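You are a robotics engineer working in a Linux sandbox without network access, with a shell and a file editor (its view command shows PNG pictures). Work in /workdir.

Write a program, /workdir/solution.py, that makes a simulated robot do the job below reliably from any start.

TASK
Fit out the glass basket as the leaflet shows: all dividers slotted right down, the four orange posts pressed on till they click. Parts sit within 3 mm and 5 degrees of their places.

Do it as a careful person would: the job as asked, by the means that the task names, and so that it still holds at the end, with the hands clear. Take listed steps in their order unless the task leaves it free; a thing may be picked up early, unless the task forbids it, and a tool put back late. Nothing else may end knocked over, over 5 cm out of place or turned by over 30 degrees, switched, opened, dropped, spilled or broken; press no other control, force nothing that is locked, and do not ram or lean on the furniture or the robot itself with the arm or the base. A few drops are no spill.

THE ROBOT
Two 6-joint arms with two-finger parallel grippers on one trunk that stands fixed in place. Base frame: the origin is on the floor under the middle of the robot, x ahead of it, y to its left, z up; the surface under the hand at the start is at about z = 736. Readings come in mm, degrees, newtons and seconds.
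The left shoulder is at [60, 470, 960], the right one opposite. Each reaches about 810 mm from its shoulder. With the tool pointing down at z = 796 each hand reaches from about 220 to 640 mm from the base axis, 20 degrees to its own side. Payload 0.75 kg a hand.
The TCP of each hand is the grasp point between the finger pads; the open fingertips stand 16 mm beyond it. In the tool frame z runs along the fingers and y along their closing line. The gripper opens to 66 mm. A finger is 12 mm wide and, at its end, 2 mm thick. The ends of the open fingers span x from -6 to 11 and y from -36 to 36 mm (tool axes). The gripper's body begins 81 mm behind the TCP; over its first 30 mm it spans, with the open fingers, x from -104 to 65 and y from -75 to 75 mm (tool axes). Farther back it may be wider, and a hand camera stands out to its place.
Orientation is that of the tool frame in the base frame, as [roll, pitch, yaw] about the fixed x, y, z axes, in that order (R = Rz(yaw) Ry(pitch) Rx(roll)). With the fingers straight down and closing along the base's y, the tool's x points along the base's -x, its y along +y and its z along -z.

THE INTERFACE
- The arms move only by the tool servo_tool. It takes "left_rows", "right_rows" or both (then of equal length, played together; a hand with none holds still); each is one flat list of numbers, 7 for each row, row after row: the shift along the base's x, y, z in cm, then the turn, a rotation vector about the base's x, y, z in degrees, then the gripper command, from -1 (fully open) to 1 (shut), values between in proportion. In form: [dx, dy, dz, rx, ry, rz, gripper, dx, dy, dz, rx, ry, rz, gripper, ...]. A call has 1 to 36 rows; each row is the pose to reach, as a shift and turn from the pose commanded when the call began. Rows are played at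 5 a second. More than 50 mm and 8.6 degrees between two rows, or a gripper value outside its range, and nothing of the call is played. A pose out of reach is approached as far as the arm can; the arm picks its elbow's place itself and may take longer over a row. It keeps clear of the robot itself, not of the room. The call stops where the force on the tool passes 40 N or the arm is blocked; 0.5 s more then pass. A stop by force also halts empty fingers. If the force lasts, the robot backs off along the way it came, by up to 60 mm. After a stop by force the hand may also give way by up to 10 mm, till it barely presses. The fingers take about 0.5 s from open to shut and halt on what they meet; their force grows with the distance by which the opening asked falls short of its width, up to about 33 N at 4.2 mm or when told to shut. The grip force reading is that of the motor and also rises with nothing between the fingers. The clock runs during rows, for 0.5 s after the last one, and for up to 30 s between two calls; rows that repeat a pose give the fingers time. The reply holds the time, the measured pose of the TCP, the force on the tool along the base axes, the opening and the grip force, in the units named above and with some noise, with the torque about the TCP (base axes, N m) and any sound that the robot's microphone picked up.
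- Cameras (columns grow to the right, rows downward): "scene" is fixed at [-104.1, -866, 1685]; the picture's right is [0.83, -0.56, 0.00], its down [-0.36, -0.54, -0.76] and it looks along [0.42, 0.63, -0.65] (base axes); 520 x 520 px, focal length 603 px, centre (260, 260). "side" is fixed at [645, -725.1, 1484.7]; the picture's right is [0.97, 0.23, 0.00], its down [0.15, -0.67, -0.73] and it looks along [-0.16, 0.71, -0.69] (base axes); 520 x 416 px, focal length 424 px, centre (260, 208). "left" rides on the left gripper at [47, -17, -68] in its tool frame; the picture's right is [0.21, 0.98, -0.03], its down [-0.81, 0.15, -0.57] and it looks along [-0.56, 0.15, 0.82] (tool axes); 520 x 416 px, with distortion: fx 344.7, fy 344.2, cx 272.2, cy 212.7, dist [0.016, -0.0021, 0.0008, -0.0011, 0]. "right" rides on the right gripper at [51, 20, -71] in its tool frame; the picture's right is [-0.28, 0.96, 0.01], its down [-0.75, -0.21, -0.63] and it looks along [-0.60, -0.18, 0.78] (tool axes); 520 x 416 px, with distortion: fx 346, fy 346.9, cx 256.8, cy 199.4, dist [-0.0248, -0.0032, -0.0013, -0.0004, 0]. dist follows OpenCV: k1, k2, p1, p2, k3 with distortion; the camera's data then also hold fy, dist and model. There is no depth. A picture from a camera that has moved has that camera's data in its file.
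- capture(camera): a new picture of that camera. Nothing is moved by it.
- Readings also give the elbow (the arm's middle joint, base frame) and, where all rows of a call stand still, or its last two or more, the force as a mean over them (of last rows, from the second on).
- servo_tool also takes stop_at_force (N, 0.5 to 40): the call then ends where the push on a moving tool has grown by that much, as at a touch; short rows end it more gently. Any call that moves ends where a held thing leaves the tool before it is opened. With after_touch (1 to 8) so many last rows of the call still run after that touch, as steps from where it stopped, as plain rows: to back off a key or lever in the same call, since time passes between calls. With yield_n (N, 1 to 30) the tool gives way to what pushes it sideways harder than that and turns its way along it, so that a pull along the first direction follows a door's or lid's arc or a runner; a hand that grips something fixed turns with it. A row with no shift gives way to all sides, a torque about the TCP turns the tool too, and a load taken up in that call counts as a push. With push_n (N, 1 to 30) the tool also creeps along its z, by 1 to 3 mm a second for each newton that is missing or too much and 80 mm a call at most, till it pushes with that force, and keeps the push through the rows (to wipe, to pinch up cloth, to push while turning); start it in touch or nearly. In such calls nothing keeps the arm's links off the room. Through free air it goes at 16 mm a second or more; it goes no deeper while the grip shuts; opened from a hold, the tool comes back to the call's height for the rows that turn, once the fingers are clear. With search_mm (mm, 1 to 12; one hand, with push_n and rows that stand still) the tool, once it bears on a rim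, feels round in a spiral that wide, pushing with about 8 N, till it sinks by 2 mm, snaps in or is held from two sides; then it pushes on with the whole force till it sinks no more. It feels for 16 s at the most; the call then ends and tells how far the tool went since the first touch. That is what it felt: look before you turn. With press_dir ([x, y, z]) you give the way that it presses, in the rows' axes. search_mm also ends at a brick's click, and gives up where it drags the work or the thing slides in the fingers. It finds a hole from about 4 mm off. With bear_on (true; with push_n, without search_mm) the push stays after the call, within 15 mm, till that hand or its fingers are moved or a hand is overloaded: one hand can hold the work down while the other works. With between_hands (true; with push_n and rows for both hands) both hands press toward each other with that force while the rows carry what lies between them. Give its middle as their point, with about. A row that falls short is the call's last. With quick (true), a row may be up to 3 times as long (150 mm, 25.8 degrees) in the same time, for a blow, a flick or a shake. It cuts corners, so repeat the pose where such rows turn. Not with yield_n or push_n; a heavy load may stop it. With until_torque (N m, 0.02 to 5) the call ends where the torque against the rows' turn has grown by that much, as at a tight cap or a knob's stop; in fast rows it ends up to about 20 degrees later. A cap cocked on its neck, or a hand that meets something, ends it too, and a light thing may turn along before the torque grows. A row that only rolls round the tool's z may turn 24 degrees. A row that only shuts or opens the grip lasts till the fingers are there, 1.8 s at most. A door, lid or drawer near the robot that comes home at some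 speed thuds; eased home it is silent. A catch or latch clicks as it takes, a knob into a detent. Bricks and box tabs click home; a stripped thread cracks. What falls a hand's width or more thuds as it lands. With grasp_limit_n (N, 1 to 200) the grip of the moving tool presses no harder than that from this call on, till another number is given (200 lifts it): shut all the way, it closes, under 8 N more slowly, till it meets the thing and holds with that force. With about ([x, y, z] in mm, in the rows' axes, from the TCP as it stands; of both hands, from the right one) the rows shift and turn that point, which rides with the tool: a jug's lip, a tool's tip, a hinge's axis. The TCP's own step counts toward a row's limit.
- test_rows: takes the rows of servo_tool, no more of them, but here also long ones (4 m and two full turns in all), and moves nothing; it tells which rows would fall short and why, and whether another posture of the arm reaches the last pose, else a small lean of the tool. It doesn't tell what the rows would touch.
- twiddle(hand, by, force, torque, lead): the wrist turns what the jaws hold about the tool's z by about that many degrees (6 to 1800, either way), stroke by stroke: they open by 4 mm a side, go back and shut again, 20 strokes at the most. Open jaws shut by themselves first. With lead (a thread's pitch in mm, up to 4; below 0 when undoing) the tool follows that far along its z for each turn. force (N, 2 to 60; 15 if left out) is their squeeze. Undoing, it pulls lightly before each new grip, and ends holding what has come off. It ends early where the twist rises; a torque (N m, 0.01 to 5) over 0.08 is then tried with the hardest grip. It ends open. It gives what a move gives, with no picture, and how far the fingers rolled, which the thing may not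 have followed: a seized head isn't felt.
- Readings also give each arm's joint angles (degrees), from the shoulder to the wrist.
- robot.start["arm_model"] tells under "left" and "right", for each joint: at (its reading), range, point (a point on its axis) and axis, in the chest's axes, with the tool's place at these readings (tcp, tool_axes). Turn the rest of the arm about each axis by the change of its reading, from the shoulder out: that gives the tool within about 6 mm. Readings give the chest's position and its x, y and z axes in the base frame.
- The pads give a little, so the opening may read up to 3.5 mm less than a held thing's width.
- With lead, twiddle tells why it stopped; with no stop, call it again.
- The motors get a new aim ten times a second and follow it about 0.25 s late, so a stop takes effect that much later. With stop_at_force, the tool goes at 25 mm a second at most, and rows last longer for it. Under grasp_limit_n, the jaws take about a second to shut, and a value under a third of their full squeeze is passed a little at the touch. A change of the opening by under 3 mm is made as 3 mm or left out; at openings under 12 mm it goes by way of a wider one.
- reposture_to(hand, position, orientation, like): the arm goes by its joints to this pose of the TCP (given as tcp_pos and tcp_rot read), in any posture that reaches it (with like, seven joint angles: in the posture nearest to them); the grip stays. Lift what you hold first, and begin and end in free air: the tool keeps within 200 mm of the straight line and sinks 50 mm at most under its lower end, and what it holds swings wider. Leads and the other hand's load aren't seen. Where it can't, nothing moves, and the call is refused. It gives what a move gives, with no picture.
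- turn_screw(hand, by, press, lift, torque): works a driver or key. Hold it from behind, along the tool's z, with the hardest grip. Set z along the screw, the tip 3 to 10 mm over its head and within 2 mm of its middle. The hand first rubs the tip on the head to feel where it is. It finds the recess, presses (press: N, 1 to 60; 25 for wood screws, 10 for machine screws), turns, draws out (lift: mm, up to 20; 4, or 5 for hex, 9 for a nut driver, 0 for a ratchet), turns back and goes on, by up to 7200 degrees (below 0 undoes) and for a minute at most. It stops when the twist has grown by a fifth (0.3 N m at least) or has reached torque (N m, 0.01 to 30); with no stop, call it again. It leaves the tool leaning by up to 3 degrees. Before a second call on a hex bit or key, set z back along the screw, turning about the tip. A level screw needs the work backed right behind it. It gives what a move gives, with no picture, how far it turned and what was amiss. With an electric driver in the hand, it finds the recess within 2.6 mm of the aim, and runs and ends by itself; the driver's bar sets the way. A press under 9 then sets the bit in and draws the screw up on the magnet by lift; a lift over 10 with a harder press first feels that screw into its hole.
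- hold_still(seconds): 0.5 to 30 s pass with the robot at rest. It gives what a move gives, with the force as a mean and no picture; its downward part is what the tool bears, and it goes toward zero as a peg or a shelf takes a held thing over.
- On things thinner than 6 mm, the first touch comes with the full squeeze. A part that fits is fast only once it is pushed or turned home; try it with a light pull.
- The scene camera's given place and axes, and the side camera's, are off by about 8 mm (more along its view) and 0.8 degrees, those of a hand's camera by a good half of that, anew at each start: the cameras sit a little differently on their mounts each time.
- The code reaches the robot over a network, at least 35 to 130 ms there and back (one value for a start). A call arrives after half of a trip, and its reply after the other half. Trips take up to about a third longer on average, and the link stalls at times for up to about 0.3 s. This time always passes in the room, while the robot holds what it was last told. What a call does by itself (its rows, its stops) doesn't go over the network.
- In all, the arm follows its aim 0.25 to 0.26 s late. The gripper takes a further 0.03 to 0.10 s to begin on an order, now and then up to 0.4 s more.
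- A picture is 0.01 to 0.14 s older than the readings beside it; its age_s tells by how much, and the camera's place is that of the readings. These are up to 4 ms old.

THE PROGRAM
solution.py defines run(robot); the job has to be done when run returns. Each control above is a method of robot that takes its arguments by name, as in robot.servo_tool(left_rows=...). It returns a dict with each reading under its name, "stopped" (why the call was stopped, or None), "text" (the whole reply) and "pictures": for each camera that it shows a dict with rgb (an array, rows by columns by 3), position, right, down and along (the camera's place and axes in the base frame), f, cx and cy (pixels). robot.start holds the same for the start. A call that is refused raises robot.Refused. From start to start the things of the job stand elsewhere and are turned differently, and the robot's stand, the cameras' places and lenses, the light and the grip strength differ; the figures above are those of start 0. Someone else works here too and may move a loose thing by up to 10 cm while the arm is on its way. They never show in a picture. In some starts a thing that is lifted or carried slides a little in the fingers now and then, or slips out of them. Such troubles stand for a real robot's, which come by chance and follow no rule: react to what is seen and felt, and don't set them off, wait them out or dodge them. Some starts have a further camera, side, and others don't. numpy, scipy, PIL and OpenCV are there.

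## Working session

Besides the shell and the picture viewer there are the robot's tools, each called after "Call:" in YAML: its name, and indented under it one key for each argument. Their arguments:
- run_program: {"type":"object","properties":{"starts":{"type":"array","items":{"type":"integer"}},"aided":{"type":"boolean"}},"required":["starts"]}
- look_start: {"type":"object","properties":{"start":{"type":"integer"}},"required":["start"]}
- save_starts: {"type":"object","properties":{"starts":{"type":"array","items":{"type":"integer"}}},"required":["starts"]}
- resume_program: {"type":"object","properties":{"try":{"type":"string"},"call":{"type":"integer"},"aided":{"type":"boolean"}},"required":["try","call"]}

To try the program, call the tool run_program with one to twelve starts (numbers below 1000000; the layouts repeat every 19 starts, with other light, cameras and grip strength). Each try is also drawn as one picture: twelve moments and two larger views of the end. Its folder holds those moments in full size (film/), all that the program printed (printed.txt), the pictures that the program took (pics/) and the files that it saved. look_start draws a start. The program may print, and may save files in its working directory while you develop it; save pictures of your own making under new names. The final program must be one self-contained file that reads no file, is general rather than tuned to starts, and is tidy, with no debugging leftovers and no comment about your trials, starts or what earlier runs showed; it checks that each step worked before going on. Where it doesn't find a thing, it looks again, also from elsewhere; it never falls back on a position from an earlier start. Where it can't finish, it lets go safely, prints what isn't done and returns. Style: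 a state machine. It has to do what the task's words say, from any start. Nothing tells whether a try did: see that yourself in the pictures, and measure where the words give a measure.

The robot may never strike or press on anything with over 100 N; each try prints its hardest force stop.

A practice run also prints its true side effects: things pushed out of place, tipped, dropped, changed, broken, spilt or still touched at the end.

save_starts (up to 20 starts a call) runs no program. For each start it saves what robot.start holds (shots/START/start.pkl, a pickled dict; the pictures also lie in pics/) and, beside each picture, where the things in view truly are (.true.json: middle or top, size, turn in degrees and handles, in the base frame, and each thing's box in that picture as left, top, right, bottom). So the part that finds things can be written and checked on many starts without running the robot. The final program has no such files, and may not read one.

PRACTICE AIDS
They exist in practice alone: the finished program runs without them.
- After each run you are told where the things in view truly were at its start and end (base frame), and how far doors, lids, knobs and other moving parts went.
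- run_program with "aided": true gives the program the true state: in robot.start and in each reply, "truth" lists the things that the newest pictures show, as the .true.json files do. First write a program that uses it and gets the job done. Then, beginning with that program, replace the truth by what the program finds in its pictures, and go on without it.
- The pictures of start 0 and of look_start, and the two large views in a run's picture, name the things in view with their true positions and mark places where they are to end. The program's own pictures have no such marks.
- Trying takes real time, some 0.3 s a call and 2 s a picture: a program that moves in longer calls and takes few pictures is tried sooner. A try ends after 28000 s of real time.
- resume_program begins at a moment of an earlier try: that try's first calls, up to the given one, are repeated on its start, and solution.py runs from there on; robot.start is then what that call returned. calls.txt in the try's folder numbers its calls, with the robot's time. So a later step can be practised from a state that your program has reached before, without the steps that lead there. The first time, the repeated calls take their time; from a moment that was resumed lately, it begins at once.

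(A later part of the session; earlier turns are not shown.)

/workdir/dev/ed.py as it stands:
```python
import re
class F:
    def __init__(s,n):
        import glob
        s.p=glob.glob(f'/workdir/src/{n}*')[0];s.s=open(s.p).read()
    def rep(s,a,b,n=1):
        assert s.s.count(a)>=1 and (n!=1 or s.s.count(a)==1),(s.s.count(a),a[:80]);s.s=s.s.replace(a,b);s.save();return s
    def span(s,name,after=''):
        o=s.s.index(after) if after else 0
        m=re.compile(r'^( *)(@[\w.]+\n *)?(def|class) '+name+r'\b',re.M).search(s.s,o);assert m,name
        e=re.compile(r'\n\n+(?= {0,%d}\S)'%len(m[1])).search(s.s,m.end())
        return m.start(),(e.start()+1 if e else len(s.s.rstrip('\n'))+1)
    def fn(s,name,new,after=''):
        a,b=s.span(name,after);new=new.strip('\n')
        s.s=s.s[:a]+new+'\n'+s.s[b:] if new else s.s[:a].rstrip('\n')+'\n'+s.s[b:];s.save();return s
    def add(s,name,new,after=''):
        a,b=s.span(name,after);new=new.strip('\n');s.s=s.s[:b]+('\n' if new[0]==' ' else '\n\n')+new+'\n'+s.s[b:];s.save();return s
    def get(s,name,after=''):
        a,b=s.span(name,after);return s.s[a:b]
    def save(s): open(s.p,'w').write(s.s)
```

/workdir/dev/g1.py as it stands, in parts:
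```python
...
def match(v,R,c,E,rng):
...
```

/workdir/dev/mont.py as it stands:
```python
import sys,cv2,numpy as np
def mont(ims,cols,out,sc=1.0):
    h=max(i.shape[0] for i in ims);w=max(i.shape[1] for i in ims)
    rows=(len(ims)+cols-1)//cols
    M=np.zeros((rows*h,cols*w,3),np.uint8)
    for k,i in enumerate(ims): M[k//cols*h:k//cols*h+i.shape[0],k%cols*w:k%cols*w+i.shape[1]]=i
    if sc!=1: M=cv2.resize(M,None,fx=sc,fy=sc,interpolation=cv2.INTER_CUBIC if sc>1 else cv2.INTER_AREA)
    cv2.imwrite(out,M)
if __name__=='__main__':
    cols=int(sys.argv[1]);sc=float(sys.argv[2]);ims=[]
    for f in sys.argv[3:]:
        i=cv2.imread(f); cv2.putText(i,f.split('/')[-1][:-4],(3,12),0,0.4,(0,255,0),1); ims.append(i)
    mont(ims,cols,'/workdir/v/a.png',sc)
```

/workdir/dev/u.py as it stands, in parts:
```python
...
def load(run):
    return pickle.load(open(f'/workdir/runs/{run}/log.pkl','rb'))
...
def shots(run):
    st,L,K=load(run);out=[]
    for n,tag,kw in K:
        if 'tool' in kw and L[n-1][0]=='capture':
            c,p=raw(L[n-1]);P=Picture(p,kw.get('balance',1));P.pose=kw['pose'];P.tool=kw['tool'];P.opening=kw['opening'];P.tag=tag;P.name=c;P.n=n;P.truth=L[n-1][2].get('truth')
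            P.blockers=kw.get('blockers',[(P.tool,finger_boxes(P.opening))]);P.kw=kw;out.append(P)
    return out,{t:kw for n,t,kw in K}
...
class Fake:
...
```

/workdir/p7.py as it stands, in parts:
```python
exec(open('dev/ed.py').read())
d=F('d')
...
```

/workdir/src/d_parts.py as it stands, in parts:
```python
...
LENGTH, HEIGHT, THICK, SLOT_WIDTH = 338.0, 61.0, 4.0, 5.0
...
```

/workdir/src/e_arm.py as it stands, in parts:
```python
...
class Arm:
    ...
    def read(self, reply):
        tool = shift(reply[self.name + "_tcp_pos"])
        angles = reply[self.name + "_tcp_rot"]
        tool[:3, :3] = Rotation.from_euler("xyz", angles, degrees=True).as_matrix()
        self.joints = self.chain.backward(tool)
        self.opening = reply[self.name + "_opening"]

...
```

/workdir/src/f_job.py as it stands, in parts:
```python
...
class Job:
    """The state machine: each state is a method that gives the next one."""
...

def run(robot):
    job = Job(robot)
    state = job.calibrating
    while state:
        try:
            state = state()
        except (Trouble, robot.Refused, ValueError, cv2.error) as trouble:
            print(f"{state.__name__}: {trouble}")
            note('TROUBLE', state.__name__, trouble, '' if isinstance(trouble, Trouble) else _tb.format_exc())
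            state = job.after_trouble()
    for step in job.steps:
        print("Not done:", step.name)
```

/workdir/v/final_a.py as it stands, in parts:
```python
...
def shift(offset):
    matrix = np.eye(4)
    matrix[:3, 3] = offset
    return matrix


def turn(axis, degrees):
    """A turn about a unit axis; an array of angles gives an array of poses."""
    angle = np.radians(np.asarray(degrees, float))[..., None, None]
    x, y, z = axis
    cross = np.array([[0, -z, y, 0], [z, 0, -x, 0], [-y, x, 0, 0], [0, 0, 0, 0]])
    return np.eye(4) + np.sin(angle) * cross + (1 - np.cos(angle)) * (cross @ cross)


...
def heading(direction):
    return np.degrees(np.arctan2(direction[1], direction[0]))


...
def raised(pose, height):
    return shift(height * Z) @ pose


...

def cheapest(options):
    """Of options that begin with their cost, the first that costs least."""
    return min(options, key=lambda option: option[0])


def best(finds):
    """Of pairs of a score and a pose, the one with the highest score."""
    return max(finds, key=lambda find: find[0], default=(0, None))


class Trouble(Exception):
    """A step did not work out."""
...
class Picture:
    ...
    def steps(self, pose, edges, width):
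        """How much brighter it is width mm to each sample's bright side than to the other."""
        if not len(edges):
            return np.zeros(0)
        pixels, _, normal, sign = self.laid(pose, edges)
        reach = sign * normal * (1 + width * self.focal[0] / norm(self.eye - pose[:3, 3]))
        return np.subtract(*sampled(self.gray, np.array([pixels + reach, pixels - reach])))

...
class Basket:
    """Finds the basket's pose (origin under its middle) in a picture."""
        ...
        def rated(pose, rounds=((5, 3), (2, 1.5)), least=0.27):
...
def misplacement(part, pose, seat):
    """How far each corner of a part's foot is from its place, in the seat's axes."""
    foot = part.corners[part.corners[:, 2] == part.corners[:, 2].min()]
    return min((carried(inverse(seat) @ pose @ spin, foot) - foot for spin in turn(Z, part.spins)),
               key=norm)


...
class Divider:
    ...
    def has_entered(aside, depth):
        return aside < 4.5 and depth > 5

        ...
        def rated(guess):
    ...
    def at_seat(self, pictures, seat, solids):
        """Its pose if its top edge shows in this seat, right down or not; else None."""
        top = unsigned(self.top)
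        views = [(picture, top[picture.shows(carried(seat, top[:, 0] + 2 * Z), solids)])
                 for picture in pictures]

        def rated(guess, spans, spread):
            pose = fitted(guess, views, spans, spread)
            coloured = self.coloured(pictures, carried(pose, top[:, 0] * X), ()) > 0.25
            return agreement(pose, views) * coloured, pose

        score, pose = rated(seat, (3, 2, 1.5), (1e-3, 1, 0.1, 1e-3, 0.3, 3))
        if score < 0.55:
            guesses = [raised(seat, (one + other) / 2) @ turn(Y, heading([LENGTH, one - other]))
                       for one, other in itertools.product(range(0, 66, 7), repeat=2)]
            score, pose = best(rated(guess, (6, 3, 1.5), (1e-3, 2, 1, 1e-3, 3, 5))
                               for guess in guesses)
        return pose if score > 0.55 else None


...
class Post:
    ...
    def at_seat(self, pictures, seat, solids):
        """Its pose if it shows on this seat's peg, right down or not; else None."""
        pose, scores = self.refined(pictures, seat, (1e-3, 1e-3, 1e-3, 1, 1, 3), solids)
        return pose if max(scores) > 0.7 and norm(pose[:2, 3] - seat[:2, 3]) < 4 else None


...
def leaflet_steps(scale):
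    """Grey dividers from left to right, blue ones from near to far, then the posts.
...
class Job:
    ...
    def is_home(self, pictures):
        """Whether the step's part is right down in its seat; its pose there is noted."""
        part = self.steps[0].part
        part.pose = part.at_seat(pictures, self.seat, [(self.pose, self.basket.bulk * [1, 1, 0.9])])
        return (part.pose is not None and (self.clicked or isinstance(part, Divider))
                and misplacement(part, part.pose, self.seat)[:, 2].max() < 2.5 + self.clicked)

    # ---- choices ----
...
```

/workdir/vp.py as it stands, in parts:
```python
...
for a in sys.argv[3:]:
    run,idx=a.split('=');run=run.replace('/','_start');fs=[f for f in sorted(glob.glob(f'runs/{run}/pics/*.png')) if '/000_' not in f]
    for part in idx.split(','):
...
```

View /workdir/v/a.png

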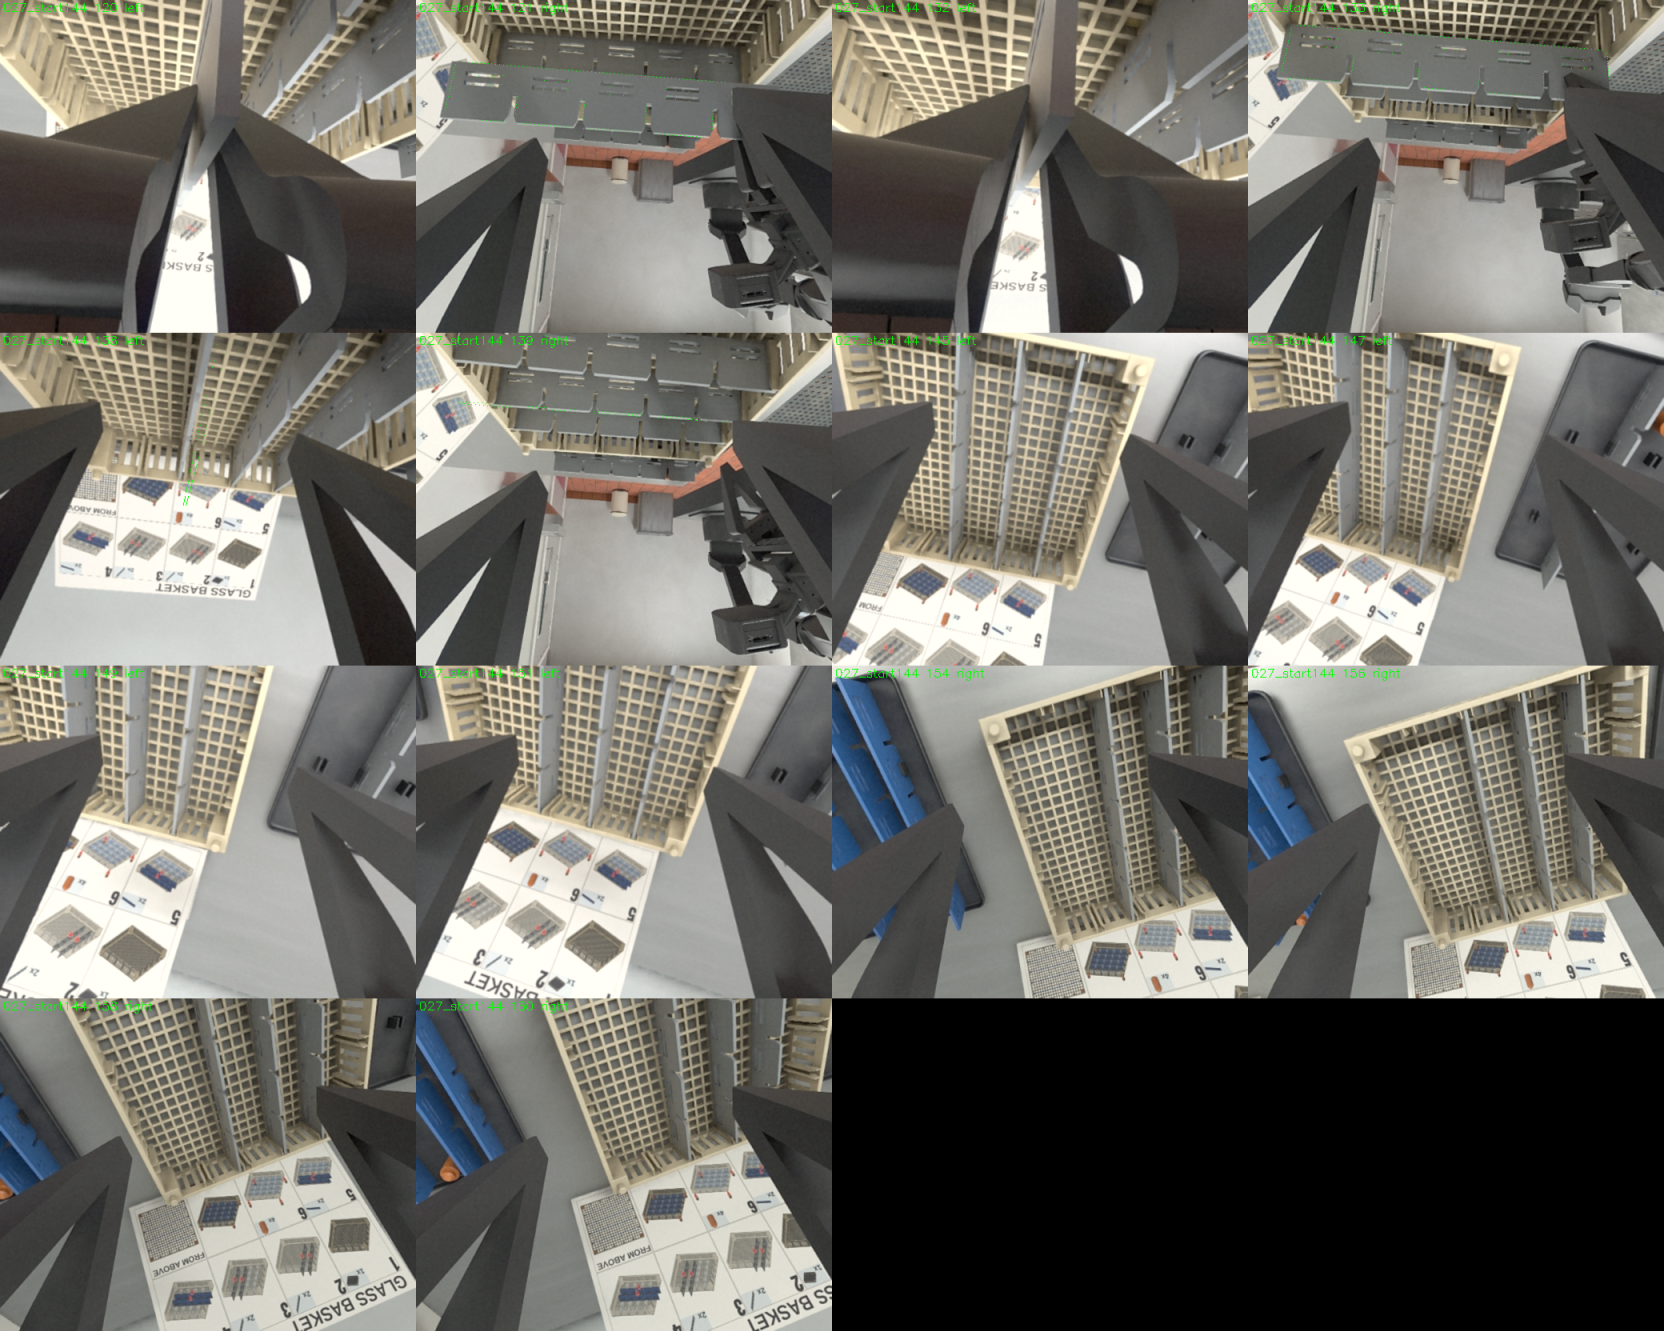

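```bash
cd /workdir && cat > t39.py <<'EOF'
import glob,re,numpy as np
np.set_printoptions(precision=2,suppress=True,linewidth=200)
nums=lambda s:[float(x) for x in re.findall(r'-?\d+\.?\d*(?:e-?\d+)?',s)]
R=[]
for f in sorted(glob.glob('runs/0*/notes.txt')):
    if f[5:8] not in('016','021','025','027','028','029','030','031','032'): continue
    off=None;cur=None;name=''
    for l in open(f):
        m=re.match(r'\[(\d+)\] (.*)',l)
        if not m: continue
        n,t=int(m[1]),m[2]
        if t.startswith('===='): name=t[5:]
        if t.startswith('plan'): off=abs(nums(t)[1])
        if t.startswith('meet'): off=abs(nums(t)[4])
        if t.startswith('in fingers'): n0=n
        if t.startswith('over slot'): cur=dict(run=f[5:17],name=name,off=off,over=nums(t),tries=n-n0-1,n=n);R.append(cur)
        if cur and t.startswith('entry') and 'entry' not in cur: cur['entry']=nums(t)
        if cur and t.startswith('down') and 'down' not in cur: cur['down']=nums(t)
        if cur and t.startswith('seated') and 'seated' not in cur: cur['seated']=nums(t)
        if cur and t.startswith('TROUBLE'): cur['trouble']=t[8:50];cur=None
        if t.startswith('===='): cur=None
for long in (0,1):
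    r=[x for x in R if (x['off']>100)==long and 'entry' in x]
    q=[50,90,97,99,100]
    print('long',long,len(r),'troubles',sum('trouble' in x for x in r))
    print(' tries',np.bincount([x['tries'] for x in r]))
    print(' yaw over',np.percentile([abs(x['over'][2]) for x in r],q),'xy',np.percentile([np.hypot(*x['over'][3:5]) for x in r],q),'z',np.percentile([abs(x['over'][5]) for x in r],q))
    print(' entry aside',np.percentile([x['entry'][1] for x in r if 'trouble' not in x],q))
    print(' down yaw',np.percentile([abs(x['down'][2]) for x in r if 'trouble' not in x],q))
    print(' seated aside',np.percentile([max(abs(x['seated'][2]),abs(x['seated'][4])) for x in r if 'trouble' not in x and len(x['seated'])>4],q),'score',np.percentile([x['seated'][0] for x in r if 'trouble' not in x],[0,1,5,50]))
for x in R:
    if 'trouble' in x: print(x['run'],x['n'],x['name'][:14],round(x['off']),x['tries'],x['over'],x.get('entry'),x['trouble'][:30])
EOF
python3 t39.py; cat t37.py; cat dev/u.py
```

```text
long 0 274 troubles 6
 tries [114  82  29  21   8   9   3   3   5]
 yaw over [0.09 0.23 0.28 0.32 0.35] xy [0.59 1.01 1.13 1.28 1.36] z [0.55 1.23 1.6  1.8  2.89]
 entry aside [0.76 1.39 1.71 1.99 2.37]
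 down yaw [0.11 0.26 0.35 0.44 0.56]
 seated aside [0.45 0.75 0.9  0.95 1.07] score [0.68 0.7  0.74 0.85]
long 1 70 troubles 1
 tries [23 27  6  5  5  3  0  0  1]
 yaw over [0.13 0.21 0.24 0.27 0.3 ] xy [0.6  1.   1.06 1.17 1.18] z [0.52 1.07 1.26 1.55 1.89]
 entry aside [0.84 1.59 2.03 2.68 3.25]
 down yaw [0.08 0.26 0.35 0.46 0.51]
 seated aside [0.46 0.62 0.76 0.8  0.82] score [0.79 0.8  0.81 0.89]
016_start109 179 blue divider 1 63 2 [-0.07, -0.03, -0.01, -0.3, 0.01, -0.37] [1.05, 4.53, -9.99, 1.63] slotting the part has not ente
021_start112 164 grey divider 4 59 1 [-0.11, 0.14, 0.16, 0.39, 0.41, -0.67] None slotting the basket is not in 
021_start117 73 grey divider 1 68 1 [0.22, 0.19, -0.04, -0.13, -0.05, -1.42] [1.1, 2.78, -8.83, -3.54] checking the part is not home 
021_start117 139 grey divider 1 68 3 [-0.07, 0.05, -0.17, -0.78, -0.46, -1.58] [1.32, 2.36, -2.43, -1.49] checking the basket is not in 
021_start117 286 grey divider 2 67 4 [0.07, 0.05, -0.13, -0.46, 0.2, -0.31] None slotting the basket is not in 
021_start117 311 grey divider 2 67 2 [0.1, 0.1, -0.14, -0.52, -0.14, 1.4] None slotting the basket is not in 
021_start117 335 grey divider 2 67 1 [-0.19, -0.22, -0.22, 0.34, 0.38, -0.92] None slotting the basket is not in 
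021_start117 360 grey divider 2 67 2 [-0.02, 0.1, 0.21, -0.48, 0.33, 1.78] None slotting the basket is not in 
021_start117 386 grey divider 2 67 3 [0.04, 0.3, 0.16, -0.43, 0.07, -0.78] None slotting the basket is not in 
021_start117 410 grey divider 2 67 1 [0.02, -0.27, -0.02, -0.53, -0.21, 0.79] None slotting the basket is not in 
021_start120 135 grey divider 3 69 2 [-0.07, 0.23, -0.07, 0.36, -0.93, -0.8] [4.63, 0.64, -9.12, 1.12] slotting the part has not ente
027_start144 130 grey divider 3 129 8 [0.21, 0.14, -0.16, -0.04, -0.26, -0.58] [0.66, 4.15, -11.29, -10.35] checking the part is not home 
027_start144 347 grey divider 3 65 2 [0.13, 0.09, 0.09, 0.24, -0.12, -0.89] [0.67, 1.44, -5.3, 0.72] slotting the part has not ente
027_start144 373 grey divider 3 65 3 [-0.02, 0.06, -0.11, 0.35, -0.12, 0.48] [0.19, 3.9, -6.62, -0.79] slotting the part has not ente
# offline at_seat: run:n:count
exec(open('dev/u.py').read())
for a in sys.argv[1:]:
    run,ns=a.split(':');lo,hi=map(int,ns.split('-'));run=run.replace('/','_start')
    S,K=shots(run);st,L,KK=load(run);k=K['basket']['scale'];P=[p for p in S if lo<=p.n<=hi];pose=K['basket']['pose'];steps={s.name:s for s in leaflet_steps(k)};B=Basket(k)
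    for l in open(f'runs/{run}/notes.txt'):
        if l[0]=='[' and int(l[1:l.index(']')])<hi and '====' in l: step=steps[l.split('==== ')[1].strip()]
    pose=[kw['basket'] for n,t,kw in KK if t in('held','survey') and n>=hi][0];t=time.time()
    print(a,end=' ');step.part.at_seat(P,pose@step.seat,[(pose,B.bulk*[1,1,.9])]);print(round(time.time()-t,1))
import pickle,numpy as np,cv2,sys,glob,json,time
sys.path.insert(0,'/workdir/dev')
from mont import mont
np.set_printoptions(precision=2,suppress=True,linewidth=200)
def note(*a): print(*[f"{x:.2f}" if isinstance(x,(float,np.floating)) else x for x in a])
def keep(*a,**k): pass
for _f in sorted(glob.glob('/workdir/src/*.py')): exec(compile(open(_f).read(),_f,'exec'))
def load(run):
    return pickle.load(open(f'/workdir/runs/{run}/log.pkl','rb'))
def raw(entry):
    c,p=list(entry[2]['pictures'].items())[0]
    return c,dict(p,rgb=cv2.imdecode(p['rgb'],1))
def shots(run):
    st,L,K=load(run);out=[]
    for n,tag,kw in K:
        if 'tool' in kw and L[n-1][0]=='capture':
            c,p=raw(L[n-1]);P=Picture(p,kw.get('balance',1));P.pose=kw['pose'];P.tool=kw['tool'];P.opening=kw['opening'];P.tag=tag;P.name=c;P.n=n;P.truth=L[n-1][2].get('truth')
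            P.blockers=kw.get('blockers',[(P.tool,finger_boxes(P.opening))]);P.kw=kw;out.append(P)
    return out,{t:kw for n,t,kw in K}
def canvas(P,sc=1,gamma=0.7):
    im=(np.clip(P.rgb[...,::-1]/255,0,1)**gamma*255).astype(np.uint8)
    return cv2.resize(im,None,fx=sc,fy=sc,interpolation=cv2.INTER_CUBIC) if sc!=1 else im.copy()
def dots(im,P,pts,sc=1,col=(0,255,0),r=0):
    for u,v in np.reshape(P.project(np.array(pts,float)),(-1,2)):
        if abs(u)<3000 and abs(v)<3000:
            cv2.circle(im,(int(round((u+.5)*sc-.5)),int(round((v+.5)*sc-.5))),r,col,-1)
    return im
def label(im,t): cv2.putText(im,str(t),(3,14),0,0.5,(0,255,0),1);return im
def show(ims,cols=3,sc=1.0,out='/workdir/v/a.png'): mont(ims,cols,out,sc)
def crop(P,c,sc,w=320,gamma=1.0):
    u,v=P.project(np.array(c,float))
    M=np.array([[sc,0,w/2-u*sc],[0,sc,w/2-v*sc]])
    im=cv2.warpAffine(canvas(P,1,gamma),M,(w,w),flags=cv2.INTER_CUBIC)
    def d(pts,col=(0,255,0),r=1):
        for p in P.project(pts): cv2.circle(im,tuple(int(a) for a in np.clip(np.round(M@[*p,1]),-999,9999)),r,col,-1)
    return im,d
ring=lambda r,z,n=12:np.array([[r*np.cos(a),r*np.sin(a),z] for a in np.arange(n)*2*np.pi/n])
def layout(s):
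    out=[]
    for n in range(s,60,19):
        for f in glob.glob(f'/workdir/shots/{n}/pics/*.true.json'):
            for t in json.load(open(f))['things']:
                if not any(o['name']==t['name'] and norm(np.subtract(o['centre'],t['centre']))<8 for o in out): out.append(t)
    return out
class Fake:
    def __init__(s,n): s.start=pickle.load(open(f'/workdir/shots/{n}/start.pkl','rb'))
```

```bash
cd /workdir && cat runs/026_start138/pics/186_left.json | head -c 700; cat > replay.py <<'EOF'
# replay the pictures of a run that has no log through src, with ideal moves: python3 replay.py 026/138 START_LOG lo hi
exec(open('dev/u.py').read())
import os
run=sys.argv[1].replace('/','_start');lo,hi=int(sys.argv[3]),int(sys.argv[4])
start=load(sys.argv[2].replace('/','_start'))[0] if '/' in sys.argv[2] else Fake(sys.argv[2]).start
fs=[f for f in sorted(glob.glob(f'runs/{run}/pics/*.png')) if '/000_' not in f]
class R:
    n=0
    class Refused(Exception): pass
    def capture(s,camera):
        if R.n>hi or camera not in fs[R.n].split('/')[-1]: print('end',R.n);finish()
        d=json.load(open(fs[R.n][:-3]+'json'));d['rgb']=cv2.imread(fs[R.n])[...,::-1].copy();R.n+=1
        return {'pictures':{camera:d}}
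R.start=start
_n=note;KEPT=[];PICS=[]
def note(*a):
    if R.n-1>=lo: _n(f'#{R.n-1}',*a)
def keep(tag,**k): KEPT.append((R.n-1,tag,k))
def last(k): return ''
import traceback as _tb
def send(s,aims):
    s.opening=s.asked or (4 if len(JOB.steps)>4 or s.opening==30 else 21)
def follow(s,path,free=True): s.joints=path[-1];s.opening=s.asked or s.opening
def press(s,f):
    if fs[R.n+1].split('/')[-1][4]=='r' and int(fs[R.n].split('/')[-1][:3])-int(fs[R.n-1].split('/')[-1][:3])>5: s.heard='snap'
_ph=Arm.photograph
def ph(s):
    p=_ph(s);p.n=R.n-1;PICS.append(p);return p
Arm.send,Arm.follow,Arm.press,Arm.photograph=send,follow,press,ph
_i=Job.__init__
def init(s,r):
    global JOB;JOB=s;_i(s,r)
Job.__init__=init
def finish():
    pickle.dump(([p for p in PICS if p.n>=lo],[k for k in KEPT if k[0]>=lo],JOB.basket.scale),open(f'/tmp/{run_}.pkl','wb'));sys.stdout.flush();os._exit(0)
run_=run
exec(open('src/f_job.py').read().split('def run(robot)')[1].join(['def go(robot)','']))
go(R());finish()
EOF
(python3 replay.py 026/138 027/138 47 61; python3 replay.py 026/139 027/139 47 67) > /tmp/a.txt 2>&1 & (python3 replay.py 026/144 027/144 80 95; python3 replay.py 026/147 027/147 62 67) > /tmp/b.txt 2>&1; wait; cat /tmp/a.txt /tmp/b.txt | grep -v "is_at\|over slot\|down\|at part\|shut" | cut -c1-150
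```

```text
{"position": [326.7, -21.6, 866.5], "right": [-0.4373, 0.899, 0.0241], "down": [0.2986, 0.1199, 0.9468], "along": [0.8483, 0.4212, -0.3208], "f": 323.6, "cx": 267.3, "cy": 208.7, "fy": 323.1, "dist": [0.0346, -0.0076, -0.0006, 0.0006, 0], "model": "radial", "age_s": 0.078}#47 divider followed 0.72 [-0.   -0.   -0.04  0.02 -0.06  0.01] 0
#47 carry strain 0.42 13.61
#47 carry strain 0.42 13.61
#49 in fingers 0.43 5 [-0.02  0.55 -0.06  0.26 -0.07 -0.52]
#49 basket [-0.05  0.44  0.09]
#49 carry strain 0.42 12.80
#51 in fingers 0.47 5 [ 0.01 -2.44 -0.01  0.5  -0.05  2.31]
#51 basket [ 0.11 -0.41 -0.08]
#51 entry [4.63 2.47] -14.76 -1.08
slotting: the part has not entered its seat
#51 TROUBLE slotting the part has not entered its seat 
#55 basket [-0.12 -0.2   0.33]
#55 carry strain 0.44 16.30
#55 carry strain 0.44 16.30
#57 in fingers 0.49 5 [ 0.06  0.22  0.04  1.04  0.11 -0.59]
#57 basket [-0.03  0.6  -0.05]
#57 carry strain 0.43 16.42
#59 in fingers 0.43 5 [ 0.02  0.02  0.05 -0.51  0.05  0.19]
#59 basket [ 0.06 -0.05 -0.13]
#59 entry [1.06 1.82] -8.74 -8.23
#61 basket [-0.05 -0.29  0.05]
#61 seated 0.72 0.06 [-0.03  0.06 -0.48 -0.38]
#61 ==== blue divider 1 from the front
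#61 plan 0.56 right [-60.95   0.   -15.86] 15.00 [ 497.55 -205.7   802.92]
end 62
#47 divider followed 0.92 [ 0.    0.    0.02 -0.    0.01  0.  ] 1
#47 carry strain 0.79 6.92
#47 carry strain 0.79 6.92
#49 in fingers 0.58 1 [ 0.05  0.05 -0.11  0.91 -0.22 -0.68]
#49 basket [ 0.1  -0.12  0.29]
#49 carry strain 0.79 5.99
#51 in fingers 0.57 5 [ 0.25  1.89  0.2  -0.28  0.57 -3.97]
#51 basket [ 0.08  0.14 -0.04]
#51 entry [0.33 5.57] -6.06 0.79
slotting: the part has not entered its seat
#51 TROUBLE slotting the part has not entered its seat 
#55 basket [-0.17  0.21 -0.26]
#55 carry strain 0.75 6.13
#55 carry strain 0.75 6.13
#57 in fingers 0.28 5 [  0.1    4.    -0.13   3.94   0.03 -10.25]
slotting: the part in the hand is not in sight
#57 TROUBLE slotting the part in the hand is not in sight 
#61 basket [-0.02 -0.12  0.04]
#61 carry strain 0.75 6.13
#61 carry strain 0.75 6.13
#63 in fingers 0.45 5 [  0.02   4.45  -0.01   2.43  -0.17 -10.58]
#63 basket [ 0.16 -0.08  0.36]
#63 carry strain 0.68 3.25
#65 in fingers 0.59 1 [-0.06 -0.16 -0.02  0.13 -0.2   0.26]
#65 basket [0.08 0.02 0.06]
#65 entry [0.93 0.39] -13.25 -11.28
#67 basket [-0.07 -0.11  0.07]
#67 seated 0.85 0.09 [-0.34  0.09 -0.76 -0.8 ]
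#67 ==== blue divider 1 from the front
#67 plan 0.69 right [-68.33   0.   -16.57] 10.00 [ 482.33 -299.16  797.37]
end 68
#81 in fingers 0.85 1 [-0.   -0.19 -0.04  0.92 -0.11  1.09]
#81 carry strain 0.20 5.01
#81 carry strain 0.20 5.01
#83 in fingers 0.63 1 [ 0.1  -0.18 -0.05  0.49  0.27 -0.94]
#83 basket [ 0.15  0.42 -0.02]
#83 carry strain 0.19 5.50
#85 in fingers 0.67 1 [ 0.16 -0.52  0.   -0.11  0.35 -1.15]
#85 basket [-0.62 -1.35  0.71]
#85 entry [0.47 5.23] -13.17 -9.97
slotting: the part has not entered its seat
#85 TROUBLE slotting the part has not entered its seat 
#89 basket [ 0.64  0.92 -1.07]
#89 carry strain 0.17 5.37
#89 carry strain 0.17 5.37
#91 in fingers 0.69 5 [ 0.   -3.24 -0.08 -1.83  0.15 -6.8 ]
#91 basket [0.   0.49 0.26]
#91 carry strain 0.06 3.33
#93 in fingers 0.80 1 [-0.12  0.09  0.02 -0.2   0.14  0.3 ]
#93 basket [-0.44 -1.11  0.38]
#93 entry [0.15 1.98] -12.80 -11.82
#95 basket [ 0.35  0.99 -0.39]
#95 seated 0.87 -0.39 [-0.19 -0.85 -0.35 -0.39]
#95 ==== far left post
#95 plan 0.30 left [ 1.46  0.   28.93] 30.00 [537.59 360.92 736.75]
end 96
#63 in fingers 0.85 1 [-0.04 -0.11 -0.14  0.38  0.07  2.16]
#63 basket [ 0.06  0.29 -0.57]
#63 carry strain 0.35 9.60
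#65 in fingers 0.72 1 [-0.07  0.05 -0.1  -0.23  0.04  0.68]
#65 basket [ 0.06 -0.18  0.22]
#65 entry [0.86 1.02] -14.18 -12.75
#67 basket [-0.04 -0.24 -0.07]
#67 seated 0.69 2.50 [ 0.4  -0.05  0.49  2.5 ]
checking: the part is not home
#67 TROUBLE checking the part is not home 
end 68
```

```bash
cd /workdir && python3 - <<'EOF'
exec(open('dev/ed.py').read())
d=F('d_')
d.rep('''        score, pose = rated(seat, (3, 2, 1.5), (1e-3, 1, 0.1, 1e-3, 0.3, 3))
        if score < 0.55:
            guesses = [raised(seat, (one + other) / 2) @ turn(Y, heading([LENGTH, one - other]))
                       for one, other in itertools.product(range(0, 66, 7), repeat=2)]
            score, pose = best(rated(guess, (6, 3, 1.5), (1e-3, 2, 1, 1e-3, 3, 5))
                               for guess in guesses)
''','''        def askew(way, one, other):
            """The seat with its two ends shifted this way by so much."""
            return (seat @ shift((one + other) / 2 * way)
                    @ turn(np.cross(X, way), heading([LENGTH, one - other])))

        score, pose = rated(seat, (3, 2, 1.5), (1e-3, 1, 0.1, 1e-3, 0.3, 3))
        if score < 0.66:
            guesses = [askew(Z, *ends) for ends in itertools.product(range(0, 66, 7), repeat=2)]
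            guesses += [askew(Y, *ends) for y in range(-40, 41, 4) if abs(y) > 4
                        for ends in ((y, 0), (0, y), (y, y))]
            score, pose = best([(score, pose), *(
                rated(guess, (6, 3, 1.5), (1e-3, 2, 1, 1e-3, 3, 5)) for guess in guesses)])
''')
d.rep('"""Its pose if its top edge shows in this seat, right down or not; else None."""','"""Its pose if its top edge shows in or beside this seat, down or not; else None."""')
d.rep("return aside < 4.5 and depth > 5","return aside < 3.5 and depth > 5")
f=F('f_')
f.rep('''        return (part.pose is not None and (self.clicked or isinstance(part, Divider))
                and misplacement(part, part.pose, self.seat)[:, 2].max() < 2.5 + self.clicked)
''','''        if part.pose is None or not (self.clicked or isinstance(part, Divider)):
            return False
        off = misplacement(part, part.pose, self.seat)
        return np.abs(off[:, :2]).max() < 4 and off[:, 2].max() < 2.5 + self.clicked
''')
a=F('a_')
a.fn('cheapest','''
def cheapest(options):
    """Of options that begin with their cost, the first that costs least."""
    option = min(options, key=lambda option: option[0], default=None)
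    if option is None:
        raise Trouble("there is no way to get at it")
    return option
''')
EOF
python3 t37.py 027/144:138-139 027/144:143-160 027/144:180-198 027/144:220-239 027/144:258-277 021/117:80-83 021/117:85-105; grep -l "TROUBLE" runs/0{16,17,18,19,20,22,23,24}*/notes.txt | while read f; do grep -H -A1 "^\[[0-9]*\] found" $f | grep seated | cut -c6-110; done | head -40
```

```text
027/144:138-139 seated 0.91 -1.06 [  0.07  -1.18 -12.76  -1.06]
0.9
027/144:143-160 seated 0.90 -0.50 [ -0.42  -0.77 -13.08  -0.5 ]
2.9
027/144:180-198 seated 0.91 -0.51 [ -0.43  -1.08 -13.07  -0.51]
2.8
027/144:220-239 seated 0.90 -0.36 [ -0.43  -0.8  -13.03  -0.36]
2.6
027/144:258-277 seated 0.90 -0.33 [ -0.37  -0.5  -13.13  -0.33]
2.6
021/117:80-83 seated 0.74 60.27 [-0.48 22.09 -3.55 60.27]
0.9
021/117:85-105 seated 0.90 60.71 [-0.46 21.5  -3.66 60.71]
2.5
016_start103/notes.txt-[259] seated 0.44 -1.38 [117, 88, 166, 166, 86, 126, 166, 166]
016_start103/notes.txt-[336] seated 0.39 0.40 [122, 92, 111, 116, 91, 131, 136, 123]
016_start103/notes.txt-[374] seated 0.39 2.09 [120, 84, 109, 117, 96, 131, 140, 117]
016_start103/notes.txt-[412] seated 0.25 -0.58 [117, 94, 122, 124, 93, 134, 140, 120]
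016_start103/notes.txt-[450] seated 0.45 -0.60 [126, 94, 105, 115, 98, 132, 136, 111]
016_start103/notes.txt-[488] seated 0.30 -0.78 [116, 82, 111, 122, 88, 132, 140, 112]
016_start103/notes.txt-[526] seated 0.40 2.47 [123, 98, 116, 115, 94, 130, 132, 122]
017_start12/notes.txt-[477] seated 0.45 -2.73 [116, 87, 100, 106, 90, 118, 124, 114]
017_start12/notes.txt-[661] seated 0.00 9.35 [0. 0. 0. 0. 0. 0. 0. 0.] [ 0.94 -0.2 ]
017_start12/notes.txt-[755] seated 0.28 -0.62 [0.   0.   0.   0.   0.28 0.23 0.   0.  ] [-2.75 -0.39]
017_start12/notes.txt-[793] seated 0.19 -5.21 [0.   0.   0.   0.   0.01 0.19 0.   0.  ] [-1.51  1.13]
017_start12/notes.txt-[831] seated 0.17 -1.97 [0.   0.04 0.   0.   0.04 0.17 0.   0.  ] [-1.92  2.45]
017_start12/notes.txt-[869] seated 0.10 1.44 [0.  0.  0.  0.  0.  0.1 0.  0. ] [-2.56 -3.76]
017_start14/notes.txt-[109] seated 0.60 3.95 [134, 134, 88, 98, 46, 30, 62, 64]
017_start14/notes.txt-[152] seated 0.53 2.67 [134, 134, 92, 98, 42, 30, 62, 70]
017_start14/notes.txt-[199] seated 0.55 -0.54 [134, 134, 90, 98, 43, 30, 64, 65]
017_start14/notes.txt-[252] seated 0.65 -0.23 [134, 134, 82, 92, 30, 134, 107, 57]
017_start14/notes.txt-[303] seated 0.57 -0.70 [134, 86, 34, 86, 134, 134, 115, 106]
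017_start14/notes.txt-[550] seated 0.50 10.33 [166, 166, 0, 0, 166, 159, 114, 64]
017_start14/notes.txt-[593] seated 0.31 2.96 [166, 162, 0, 0, 166, 159, 125, 79]
017_start14/notes.txt-[640] seated 0.55 1.80 [166, 166, 0, 0, 157, 166, 124, 78]
017_start14/notes.txt-[704] seated 0.44 6.30 [118, 92, 121, 160, 78, 110, 166, 166]
017_start14/notes.txt-[751] seated 0.58 -0.70 [122, 83, 135, 163, 82, 108, 166, 166]
017_start14/notes.txt-[804] seated 0.53 -0.50 [126, 100, 166, 166, 76, 114, 166, 166]
017_start14/notes.txt-[851] seated 0.72 -0.34 [130, 90, 166, 166, 86, 116, 166, 166]
017_start14/notes.txt-[952] seated 0.00 -4.09 [0. 0. 0. 0. 0. 0. 0. 0.] [-1.13 -2.13]
017_start14/notes.txt-[1040] seated 0.04 -3.89 [0.   0.   0.   0.   0.   0.04 0.   0.  ] [-0.96 -2.32]
017_start14/notes.txt-[1090] seated 0.00 -4.10 [0. 0. 0. 0. 0. 0. 0. 0.] [-0.75 -2.22]
017_start14/notes.txt-[1172] seated 0.00 4.12 [0. 0. 0. 0. 0. 0. 0. 0.] [0.73 1.67]
017_start14/notes.txt-[1262] seated 0.00 -5.12 [0. 0. 0. 0. 0. 0. 0. 0.] [-0.27 -1.09]
017_start14/notes.txt-[1310] seated 0.00 1.76 [0. 0. 0. 0. 0. 0. 0. 0.] [-1.27  2.93]
017_start16/notes.txt-[109] seated 0.52 1.79 [134, 134, 96, 106, 28, 34, 42, 45]
017_start16/notes.txt-[234] seated 0.38 -0.28 [34, 43, 43, 39, 134, 134, 106, 94]
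017_start16/notes.txt-[277] seated 0.43 1.49 [33, 34, 44, 40, 134, 134, 104, 97]
017_start16/notes.txt-[335] seated 0.50 0.89 [37, 42, 44, 69, 134, 134, 100, 88]
017_start16/notes.txt-[392] seated 0.46 0.95 [35, 45, 42, 39, 134, 134, 104, 93]
017_start16/notes.txt-[479] seated 0.35 3.92 [166, 166, 0, 25, 166, 164, 26, 0]
017_start16/notes.txt-[543] seated 0.60 11.89 [166, 166, 0, 27, 166, 164, 18, 0]
017_start16/notes.txt-[606] seated 0.45 5.36 [159, 166, 0, 32, 166, 162, 42, 2]
017_start16/notes.txt-[666] seated 0.25 4.24 [163, 162, 0, 33, 166, 161, 43, 0]
```

```bash
cd /workdir && cat > t40.py <<'EOF'
exec(open('dev/u.py').read())
res=[]
def note(*a):
    if a[0]=='seated': res.append(f'{a[1]:.2f} {np.round(a[3]).astype(int)}')
for f in sorted(glob.glob('runs/0*/log.pkl'))[int(sys.argv[1])::2]:
    run=f.split('/')[1]
    if run<'020': continue
    if 'TROUBLE' not in open(f'runs/{run}/notes.txt').read(): continue
    S,K=shots(run);st,L,KK=load(run);k=K['basket']['scale'];steps=leaflet_steps(k);B=Basket(k);seen={}
    for n,t,kw in KK:
        if t=='followed' and len(kw['blockers'])==8 and len(kw['contents'])<8:
            c=len(kw['contents']);seen[c]=seen.get(c,0)+1
            if seen[c]>1: continue
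            P=[p for p in S if p.n<=n][-8:];res.clear()
            for s in steps[c:min(c+2,8)]: s.part.at_seat(P,kw['pose']@s.seat,[(kw['pose'],B.bulk*[1,1,.9])])
            print(run,n,steps[c].name[:14],' | '.join(res),flush=True)
    del S,L,KK
EOF
python3 t40.py 0 > /tmp/a.txt 2>&1; python3 t40.py 1 > /tmp/b.txt 2>&1; cat /tmp/a.txt /tmp/b.txt
```

```text
023_start8 154 grey divider 4 0.00 [1 1 0 3] | 0.00 [ 0  7 -1  4]
027_start144 160 grey divider 3 0.90 [  0  -1 -13   0] | 0.00 [1 1 1 1]
```

```bash
cd /workdir && ls runs/01[6-9]*/log.pkl | tr '\n' ' '; cat dev/miss.py; cat dev/drop3.py; grep -n "^\[[0-9]*\] basket" runs/016_start103/notes.txt | tail -7 | cut -c1-60; df -h . | tail -1
```

```text
runs/016_start100/log.pkl runs/016_start101/log.pkl runs/016_start102/log.pkl runs/016_start103/log.pkl runs/016_start104/log.pkl runs/016_start105/log.pkl runs/016_start106/log.pkl runs/016_start107/log.pkl runs/016_start108/log.pkl runs/016_start109/log.pkl runs/016_start110/log.pkl runs/016_start111/log.pkl runs/017_start12/log.pkl runs/017_start14/log.pkl runs/017_start16/log.pkl runs/017_start7/log.pkl runs/018_start14/log.pkl runs/018_start16/log.pkl runs/018_start7/log.pkl runs/018_start8/log.pkl runs/019_start1/log.pkl runs/019_start15/log.pkl runs/019_start4/log.pkl runs/019_start8/log.pkl 

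# ---- harness: first attempts aim wrongly ----
_rng=np.random.default_rng()
_fb=Job.follow_basket
import sys as _sys
def _follow(self,pictures):
    _fb(self,pictures)
    who=_sys._getframe(1).f_code.co_name
    if who=='check_hold' and self.troubles==0 and _rng.random()<0.75:
        a=_rng.uniform(0,2*np.pi);r=_rng.uniform(4,8);d=np.array([0,0,0,r*np.cos(a),r*np.sin(a),0])
        self.pose=nudged(self.pose,d);note('HARNESS off',d[3:]@self.seat[:3,:3])
Job.follow_basket=_follow

# ---- development: drop parts on purpose and let the job recover; skip a step that fails ----
_rng=np.random.default_rng()
_send=Arm.send;_J={};_SHARE=0.6
print=lambda *a:0
def _dropping(self,aims):
    J=_J.get('j')
    if self.load is not None and self.asked==0 and _J.get('left') is not None:
        if _J['left']>0: _J['left']-=1
        else:
            _J['left']=None;n=max(1,int(round(len(aims)*_J['share'])))
            _send(self,aims[:n]);self.asked=min(66,self.opening+10);_send(self,[self.aim]*3)
            _send(self,[raised(self.aim,15),raised(self.aim,30)]);self.asked=0;_send(self,[self.aim]*3)
            note('DROPPED',self.load.colour,(self.tool@self.load.in_hand)[:3,3]-(30+J.pose[2,3])*Z)
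            raise Trouble('on purpose')
    _send(self,aims)
Arm.send=_dropping
_picking=Job.picking
def picking(self):
    _J['j']=self;_J['left']=None
    if _J.get('step') is not self.steps[0] and not any(p.fallen for p in self.parts) and not self.missing and _rng.random()<(1 if self.steps[0].part.colour=="orange" else 0.2):
        _J['left'],_J['share']=(1,_rng.uniform(.4,1)) if _rng.random()<.5 else (2,_rng.uniform(.1,.7))
    _J['step']=self.steps[0]
    return _picking(self)
Job.picking=picking
_after=Job.after_trouble
def after_trouble(self):
    if self.troubles>=4 and not self.holder and self.steps:
        note('SKIP',self.steps.pop(0).name);self.troubles=0
    return _after(self)
Job.after_trouble=after_trouble
159:[297] basket [-0.02  0.66 -0.1 ]
163:[318] basket [-0.03 -0.31 -0.1 ]
179:[356] basket [0.01 0.13 0.06]
196:[394] basket [ 0.02 -0.04  0.03]
208:[432] basket [-0.02  0.02  0.01]
220:[470] basket [ 0.   -0.02 -0.1 ]
234:[508] basket [0.01 0.01 0.05]
/dev/vda        252G   14G   68G  17% /
```

```bash
cd /workdir && cat > t41.py <<'EOF'
exec(open('dev/u.py').read())
res=[]
def note(*a):
    if a[0]=='seated': res.append(f'{a[1]:.2f} {np.round(a[3]).astype(int)}')
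for f in sorted(glob.glob('runs/0*/log.pkl')):
    run=f.split('/')[1]
    if not '016'<run<'025': continue
    N=open(f'runs/{run}/notes.txt').read()
    if 'TROUBLE' not in N: continue
    st,L,KK=load(run);sv=[(n,kw) for n,t,kw in KK if t=='survey'][1:]
    if not sv: continue
    S,K=shots(run);k=K['basket']['scale'];steps={s.name:s for s in leaflet_steps(k)};B=Basket(k);seen=set()
    for n,kw in sv:
        name=None
        for l in N.split('\n'):
            if l[:1]=='[' and '====' in l and int(l[1:l.index(']')])<n: name=l.split('==== ')[1].strip()
        if not name or 'post' in name or name in seen: continue
        seen.add(name);P=[p for p in S if p.n<=n][-16:-8];res.clear();s=steps[name]
        s.part.at_seat(P,kw['basket']@s.seat,[(kw['basket'],B.bulk*[1,1,.9])])
        fal=[l[l.index(']')+2:][:60] for l in N.split('\n') if l.startswith(f'[{n}] fallen')]
        print(run,n,name[:14],*res,*fal,flush=True)
    del S,L,KK
EOF
python3 t41.py
```

```text
017_start12 138 grey divider 2 0.32 [ 0 63  1 58]
017_start12 243 grey divider 4 0.00 [0 1 1 1]
017_start12 391 blue divider 3 0.00 [ 1 -2  1  0]
017_start12 477 blue divider 4 0.00 [ 0 -3 -1 -3] fallen 0.80 [380.42  -1.64  72.65] [0.01 1.   0.03] -178.36
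017_start14 109 grey divider 1 0.00 [ 0  4 -1  1]
017_start14 252 grey divider 2 0.00 [-1  0 -1 -1]
017_start14 303 grey divider 3 0.00 [-1 -1 -1 -2]
017_start14 353 grey divider 4 0.00 [1 3 1 0]
017_start14 704 blue divider 1 0.85 [-1  0 -1 -1]
017_start14 804 blue divider 3 0.00 [ 0 -1  0 -4]
017_start16 109 grey divider 1 0.00 [-1  2  0 -4] fallen 0.64 [473.38 190.71  10.32] [0.   0.95 0.32] 99.75
017_start16 234 grey divider 4 0.00 [ 0 -2  0  0] fallen 0.63 [473.4  190.41  10.72] [-0.01 -0.95  0.33] 99.73
017_start16 543 blue divider 1 0.90 [-1 32 -1 14]
017_start7 134 grey divider 2 0.00 [-1 -1  0  0]
017_start7 237 grey divider 4 0.00 [ 0  0  0 -1]
017_start7 327 blue divider 1 0.90 [ 0 -1  0  0]
017_start7 402 blue divider 3 0.00 [ 0 -1 -1 -3] fallen 0.83 [ 460.01 -264.76   23.68] [ 0.03 -0.93  0.36] -7
017_start7 475 blue divider 4 0.00 [ 0 -2 -1 -3] fallen 0.73 [ 471.74 -230.12   18.94] [0.   0.89 0.47] -86.9
018_start14 136 grey divider 2 0.00 [-1  0 -1 -1] fallen 0.57 [500.97 271.47  37.37] [0.04 0.   1.  ] -179.95
018_start14 250 grey divider 3 0.00 [-1  0 -1 -3]
018_start14 313 grey divider 4 0.00 [ 1  1  0 -5] fallen 0.43 [502.36 269.01  40.82] [ 0.04 -0.08  1.  ] 107.6
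018_start14 537 blue divider 2 0.00 [0 7 0 4] fallen 0.87 [ 463.13 -454.71   14.01] [-0.03 -0.96 -0.27] -8
018_start16 110 grey divider 1 0.00 [ 0  4 -1 -4]
018_start16 192 grey divider 2 0.00 [-1  1 -1  1] fallen 0.63 [381.95 374.44  22.71] [-0.01  0.85  0.53] 99.51
018_start16 336 blue divider 1 0.00 [ 0  1  0 -1]
018_start16 461 blue divider 4 0.00 [ 0 -2  0  0] fallen 0.86 [402.64 264.65  20.11] [-0.    0.87  0.5 ] -81.2
018_start7 133 grey divider 2 0.00 [-1 -1  0 -1]
018_start7 236 grey divider 4 0.00 [ 0  1  0 -1] fallen 0.78 [463.46 294.89  19.1 ] [ 0.01 -0.9   0.45] 95.30
018_start7 425 blue divider 4 0.92 [0 1 0 0] fallen 0.88 [554.53 387.91  16.27] [-1.   -0.01  0.01] 131.5
018_start8 108 grey divider 1 0.00 [ 0  1 -1  1] fallen 0.72 [429.13 458.88  22.06] [-0.   -0.78  0.62] -83.8
018_start8 353 grey divider 2 0.00 [ 0 -1  0 -2] fallen 0.78 [433.09 451.26  22.3 ] [ 0.   -0.74  0.67] -82.9
018_start8 548 grey divider 3 0.00 [-1  0  0 -2] fallen 0.85 [466.1  382.37  61.99] [0.   1.   0.01] 106.80
019_start1 161 grey divider 3 0.90 [0 0 0 0]
019_start1 213 grey divider 4 0.00 [ 0 -2 -1 -2] fallen 0.62 [ 697.95 -140.81  178.32] [-0.15 -0.87  0.47] 14
019_start1 445 blue divider 2 0.00 [0 1 0 1] fallen 0.85 [ 409.5  -299.04   25.19] [0.   1.   0.04] -96.5
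019_start1 544 blue divider 4 0.00 [0 1 0 0] fallen 0.81 [ 404.71 -330.04   18.3 ] [ 0.    0.89 -0.45] -9
019_start15 108 grey divider 1 0.00 [ 0  1  1 -2] fallen 0.77 [366.49 511.15  23.77] [-0.03  0.91 -0.41] -81.2
019_start15 237 grey divider 4 0.00 [ 0  0  0 -1] fallen 0.81 [368.72 510.26  24.19] [-0.03  0.91 -0.41] -84.8
019_start15 392 blue divider 3 0.00 [ 1  6  0 -3]
019_start15 483 blue divider 4 0.00 [ 0 -3 -1 -2] fallen 0.75 [ 568.52 -332.12   18.24] [-0.   -0.95  0.3 ] -7
019_start4 108 grey divider 1 0.00 [-1  4  0 -3] fallen 0.46 [415.88 445.62  26.65] [ 0.01 -0.83  0.56] -95.3
019_start4 237 grey divider 2 0.84 [ 1 -1  0  0] fallen 0.40 [415.79 445.48  26.97] [-0.01  0.83  0.56] -95.1
019_start4 303 grey divider 3 0.84 [ 0 -1  0  0] fallen 0.41 [ 734.97 -112.99  145.43] [-0.25  0.87 -0.42] -1
019_start4 341 grey divider 4 0.00 [ 1 -1  1 -1] fallen 0.38 [416.78 444.47  26.33] [ 0.   -0.86  0.51] -95.6
019_start4 507 blue divider 1 0.00 [ 1 -7  1 -3]
019_start4 575 blue divider 2 0.00 [1 5 0 6] fallen 0.79 [ 466.42 -249.75   19.83] [-0.   -0.89  0.46] 95
019_start8 183 grey divider 4 0.00 [1 0 0 4]
019_start8 288 blue divider 2 0.00 [ 0 -9  0  4]
019_start8 365 blue divider 3 0.00 [ 0 -4  0  0]
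019_start8 442 blue divider 4 0.00 [0 2 0 0] fallen 0.41 [379.59  11.89  68.4 ] [0.09 1.   0.01] 174.12
020_start12 108 grey divider 1 0.00 [-1  3  1 -1] fallen 0.47 [426.65 410.73  21.52] [-0.04  0.91  0.42] 102.2
020_start2 132 grey divider 2 0.00 [ 0  1 -1  2]
020_start2 302 grey divider 4 0.00 [-2 -1 -1 -3]
020_start2 425 blue divider 2 0.00 [0 4 0 0]
020_start5 109 grey divider 1 0.53 [-15  -2 -17  -5] fallen 0.87 [415.48 218.04  40.51] [ 0.19  0.98 -0.04] -74.7
020_start5 310 grey divider 4 0.00 [ 0 -2  0  3]
020_start9 133 grey divider 2 0.35 [ 1 59  2 61] fallen 0.85 [382.18 510.54  26.2 ] [-0.    1.   -0.01] 86.57
020_start9 320 blue divider 3 0.00 [ 0  0  0 -1] fallen 0.85 [528.45  65.45  68.12] [-0.   -1.   -0.01] -9.44
021_start117 121 grey divider 1 0.90 [ 0 21 -4 61] fallen 0.34 [852.54 130.35  48.75] [ 0.19 -0.95  0.23] 170.7
023_start8 172 grey divider 4 0.00 [1 1 0 3] fallen 0.73 [435.3  367.95  18.72] [0.   0.88 0.47] 96.01
```

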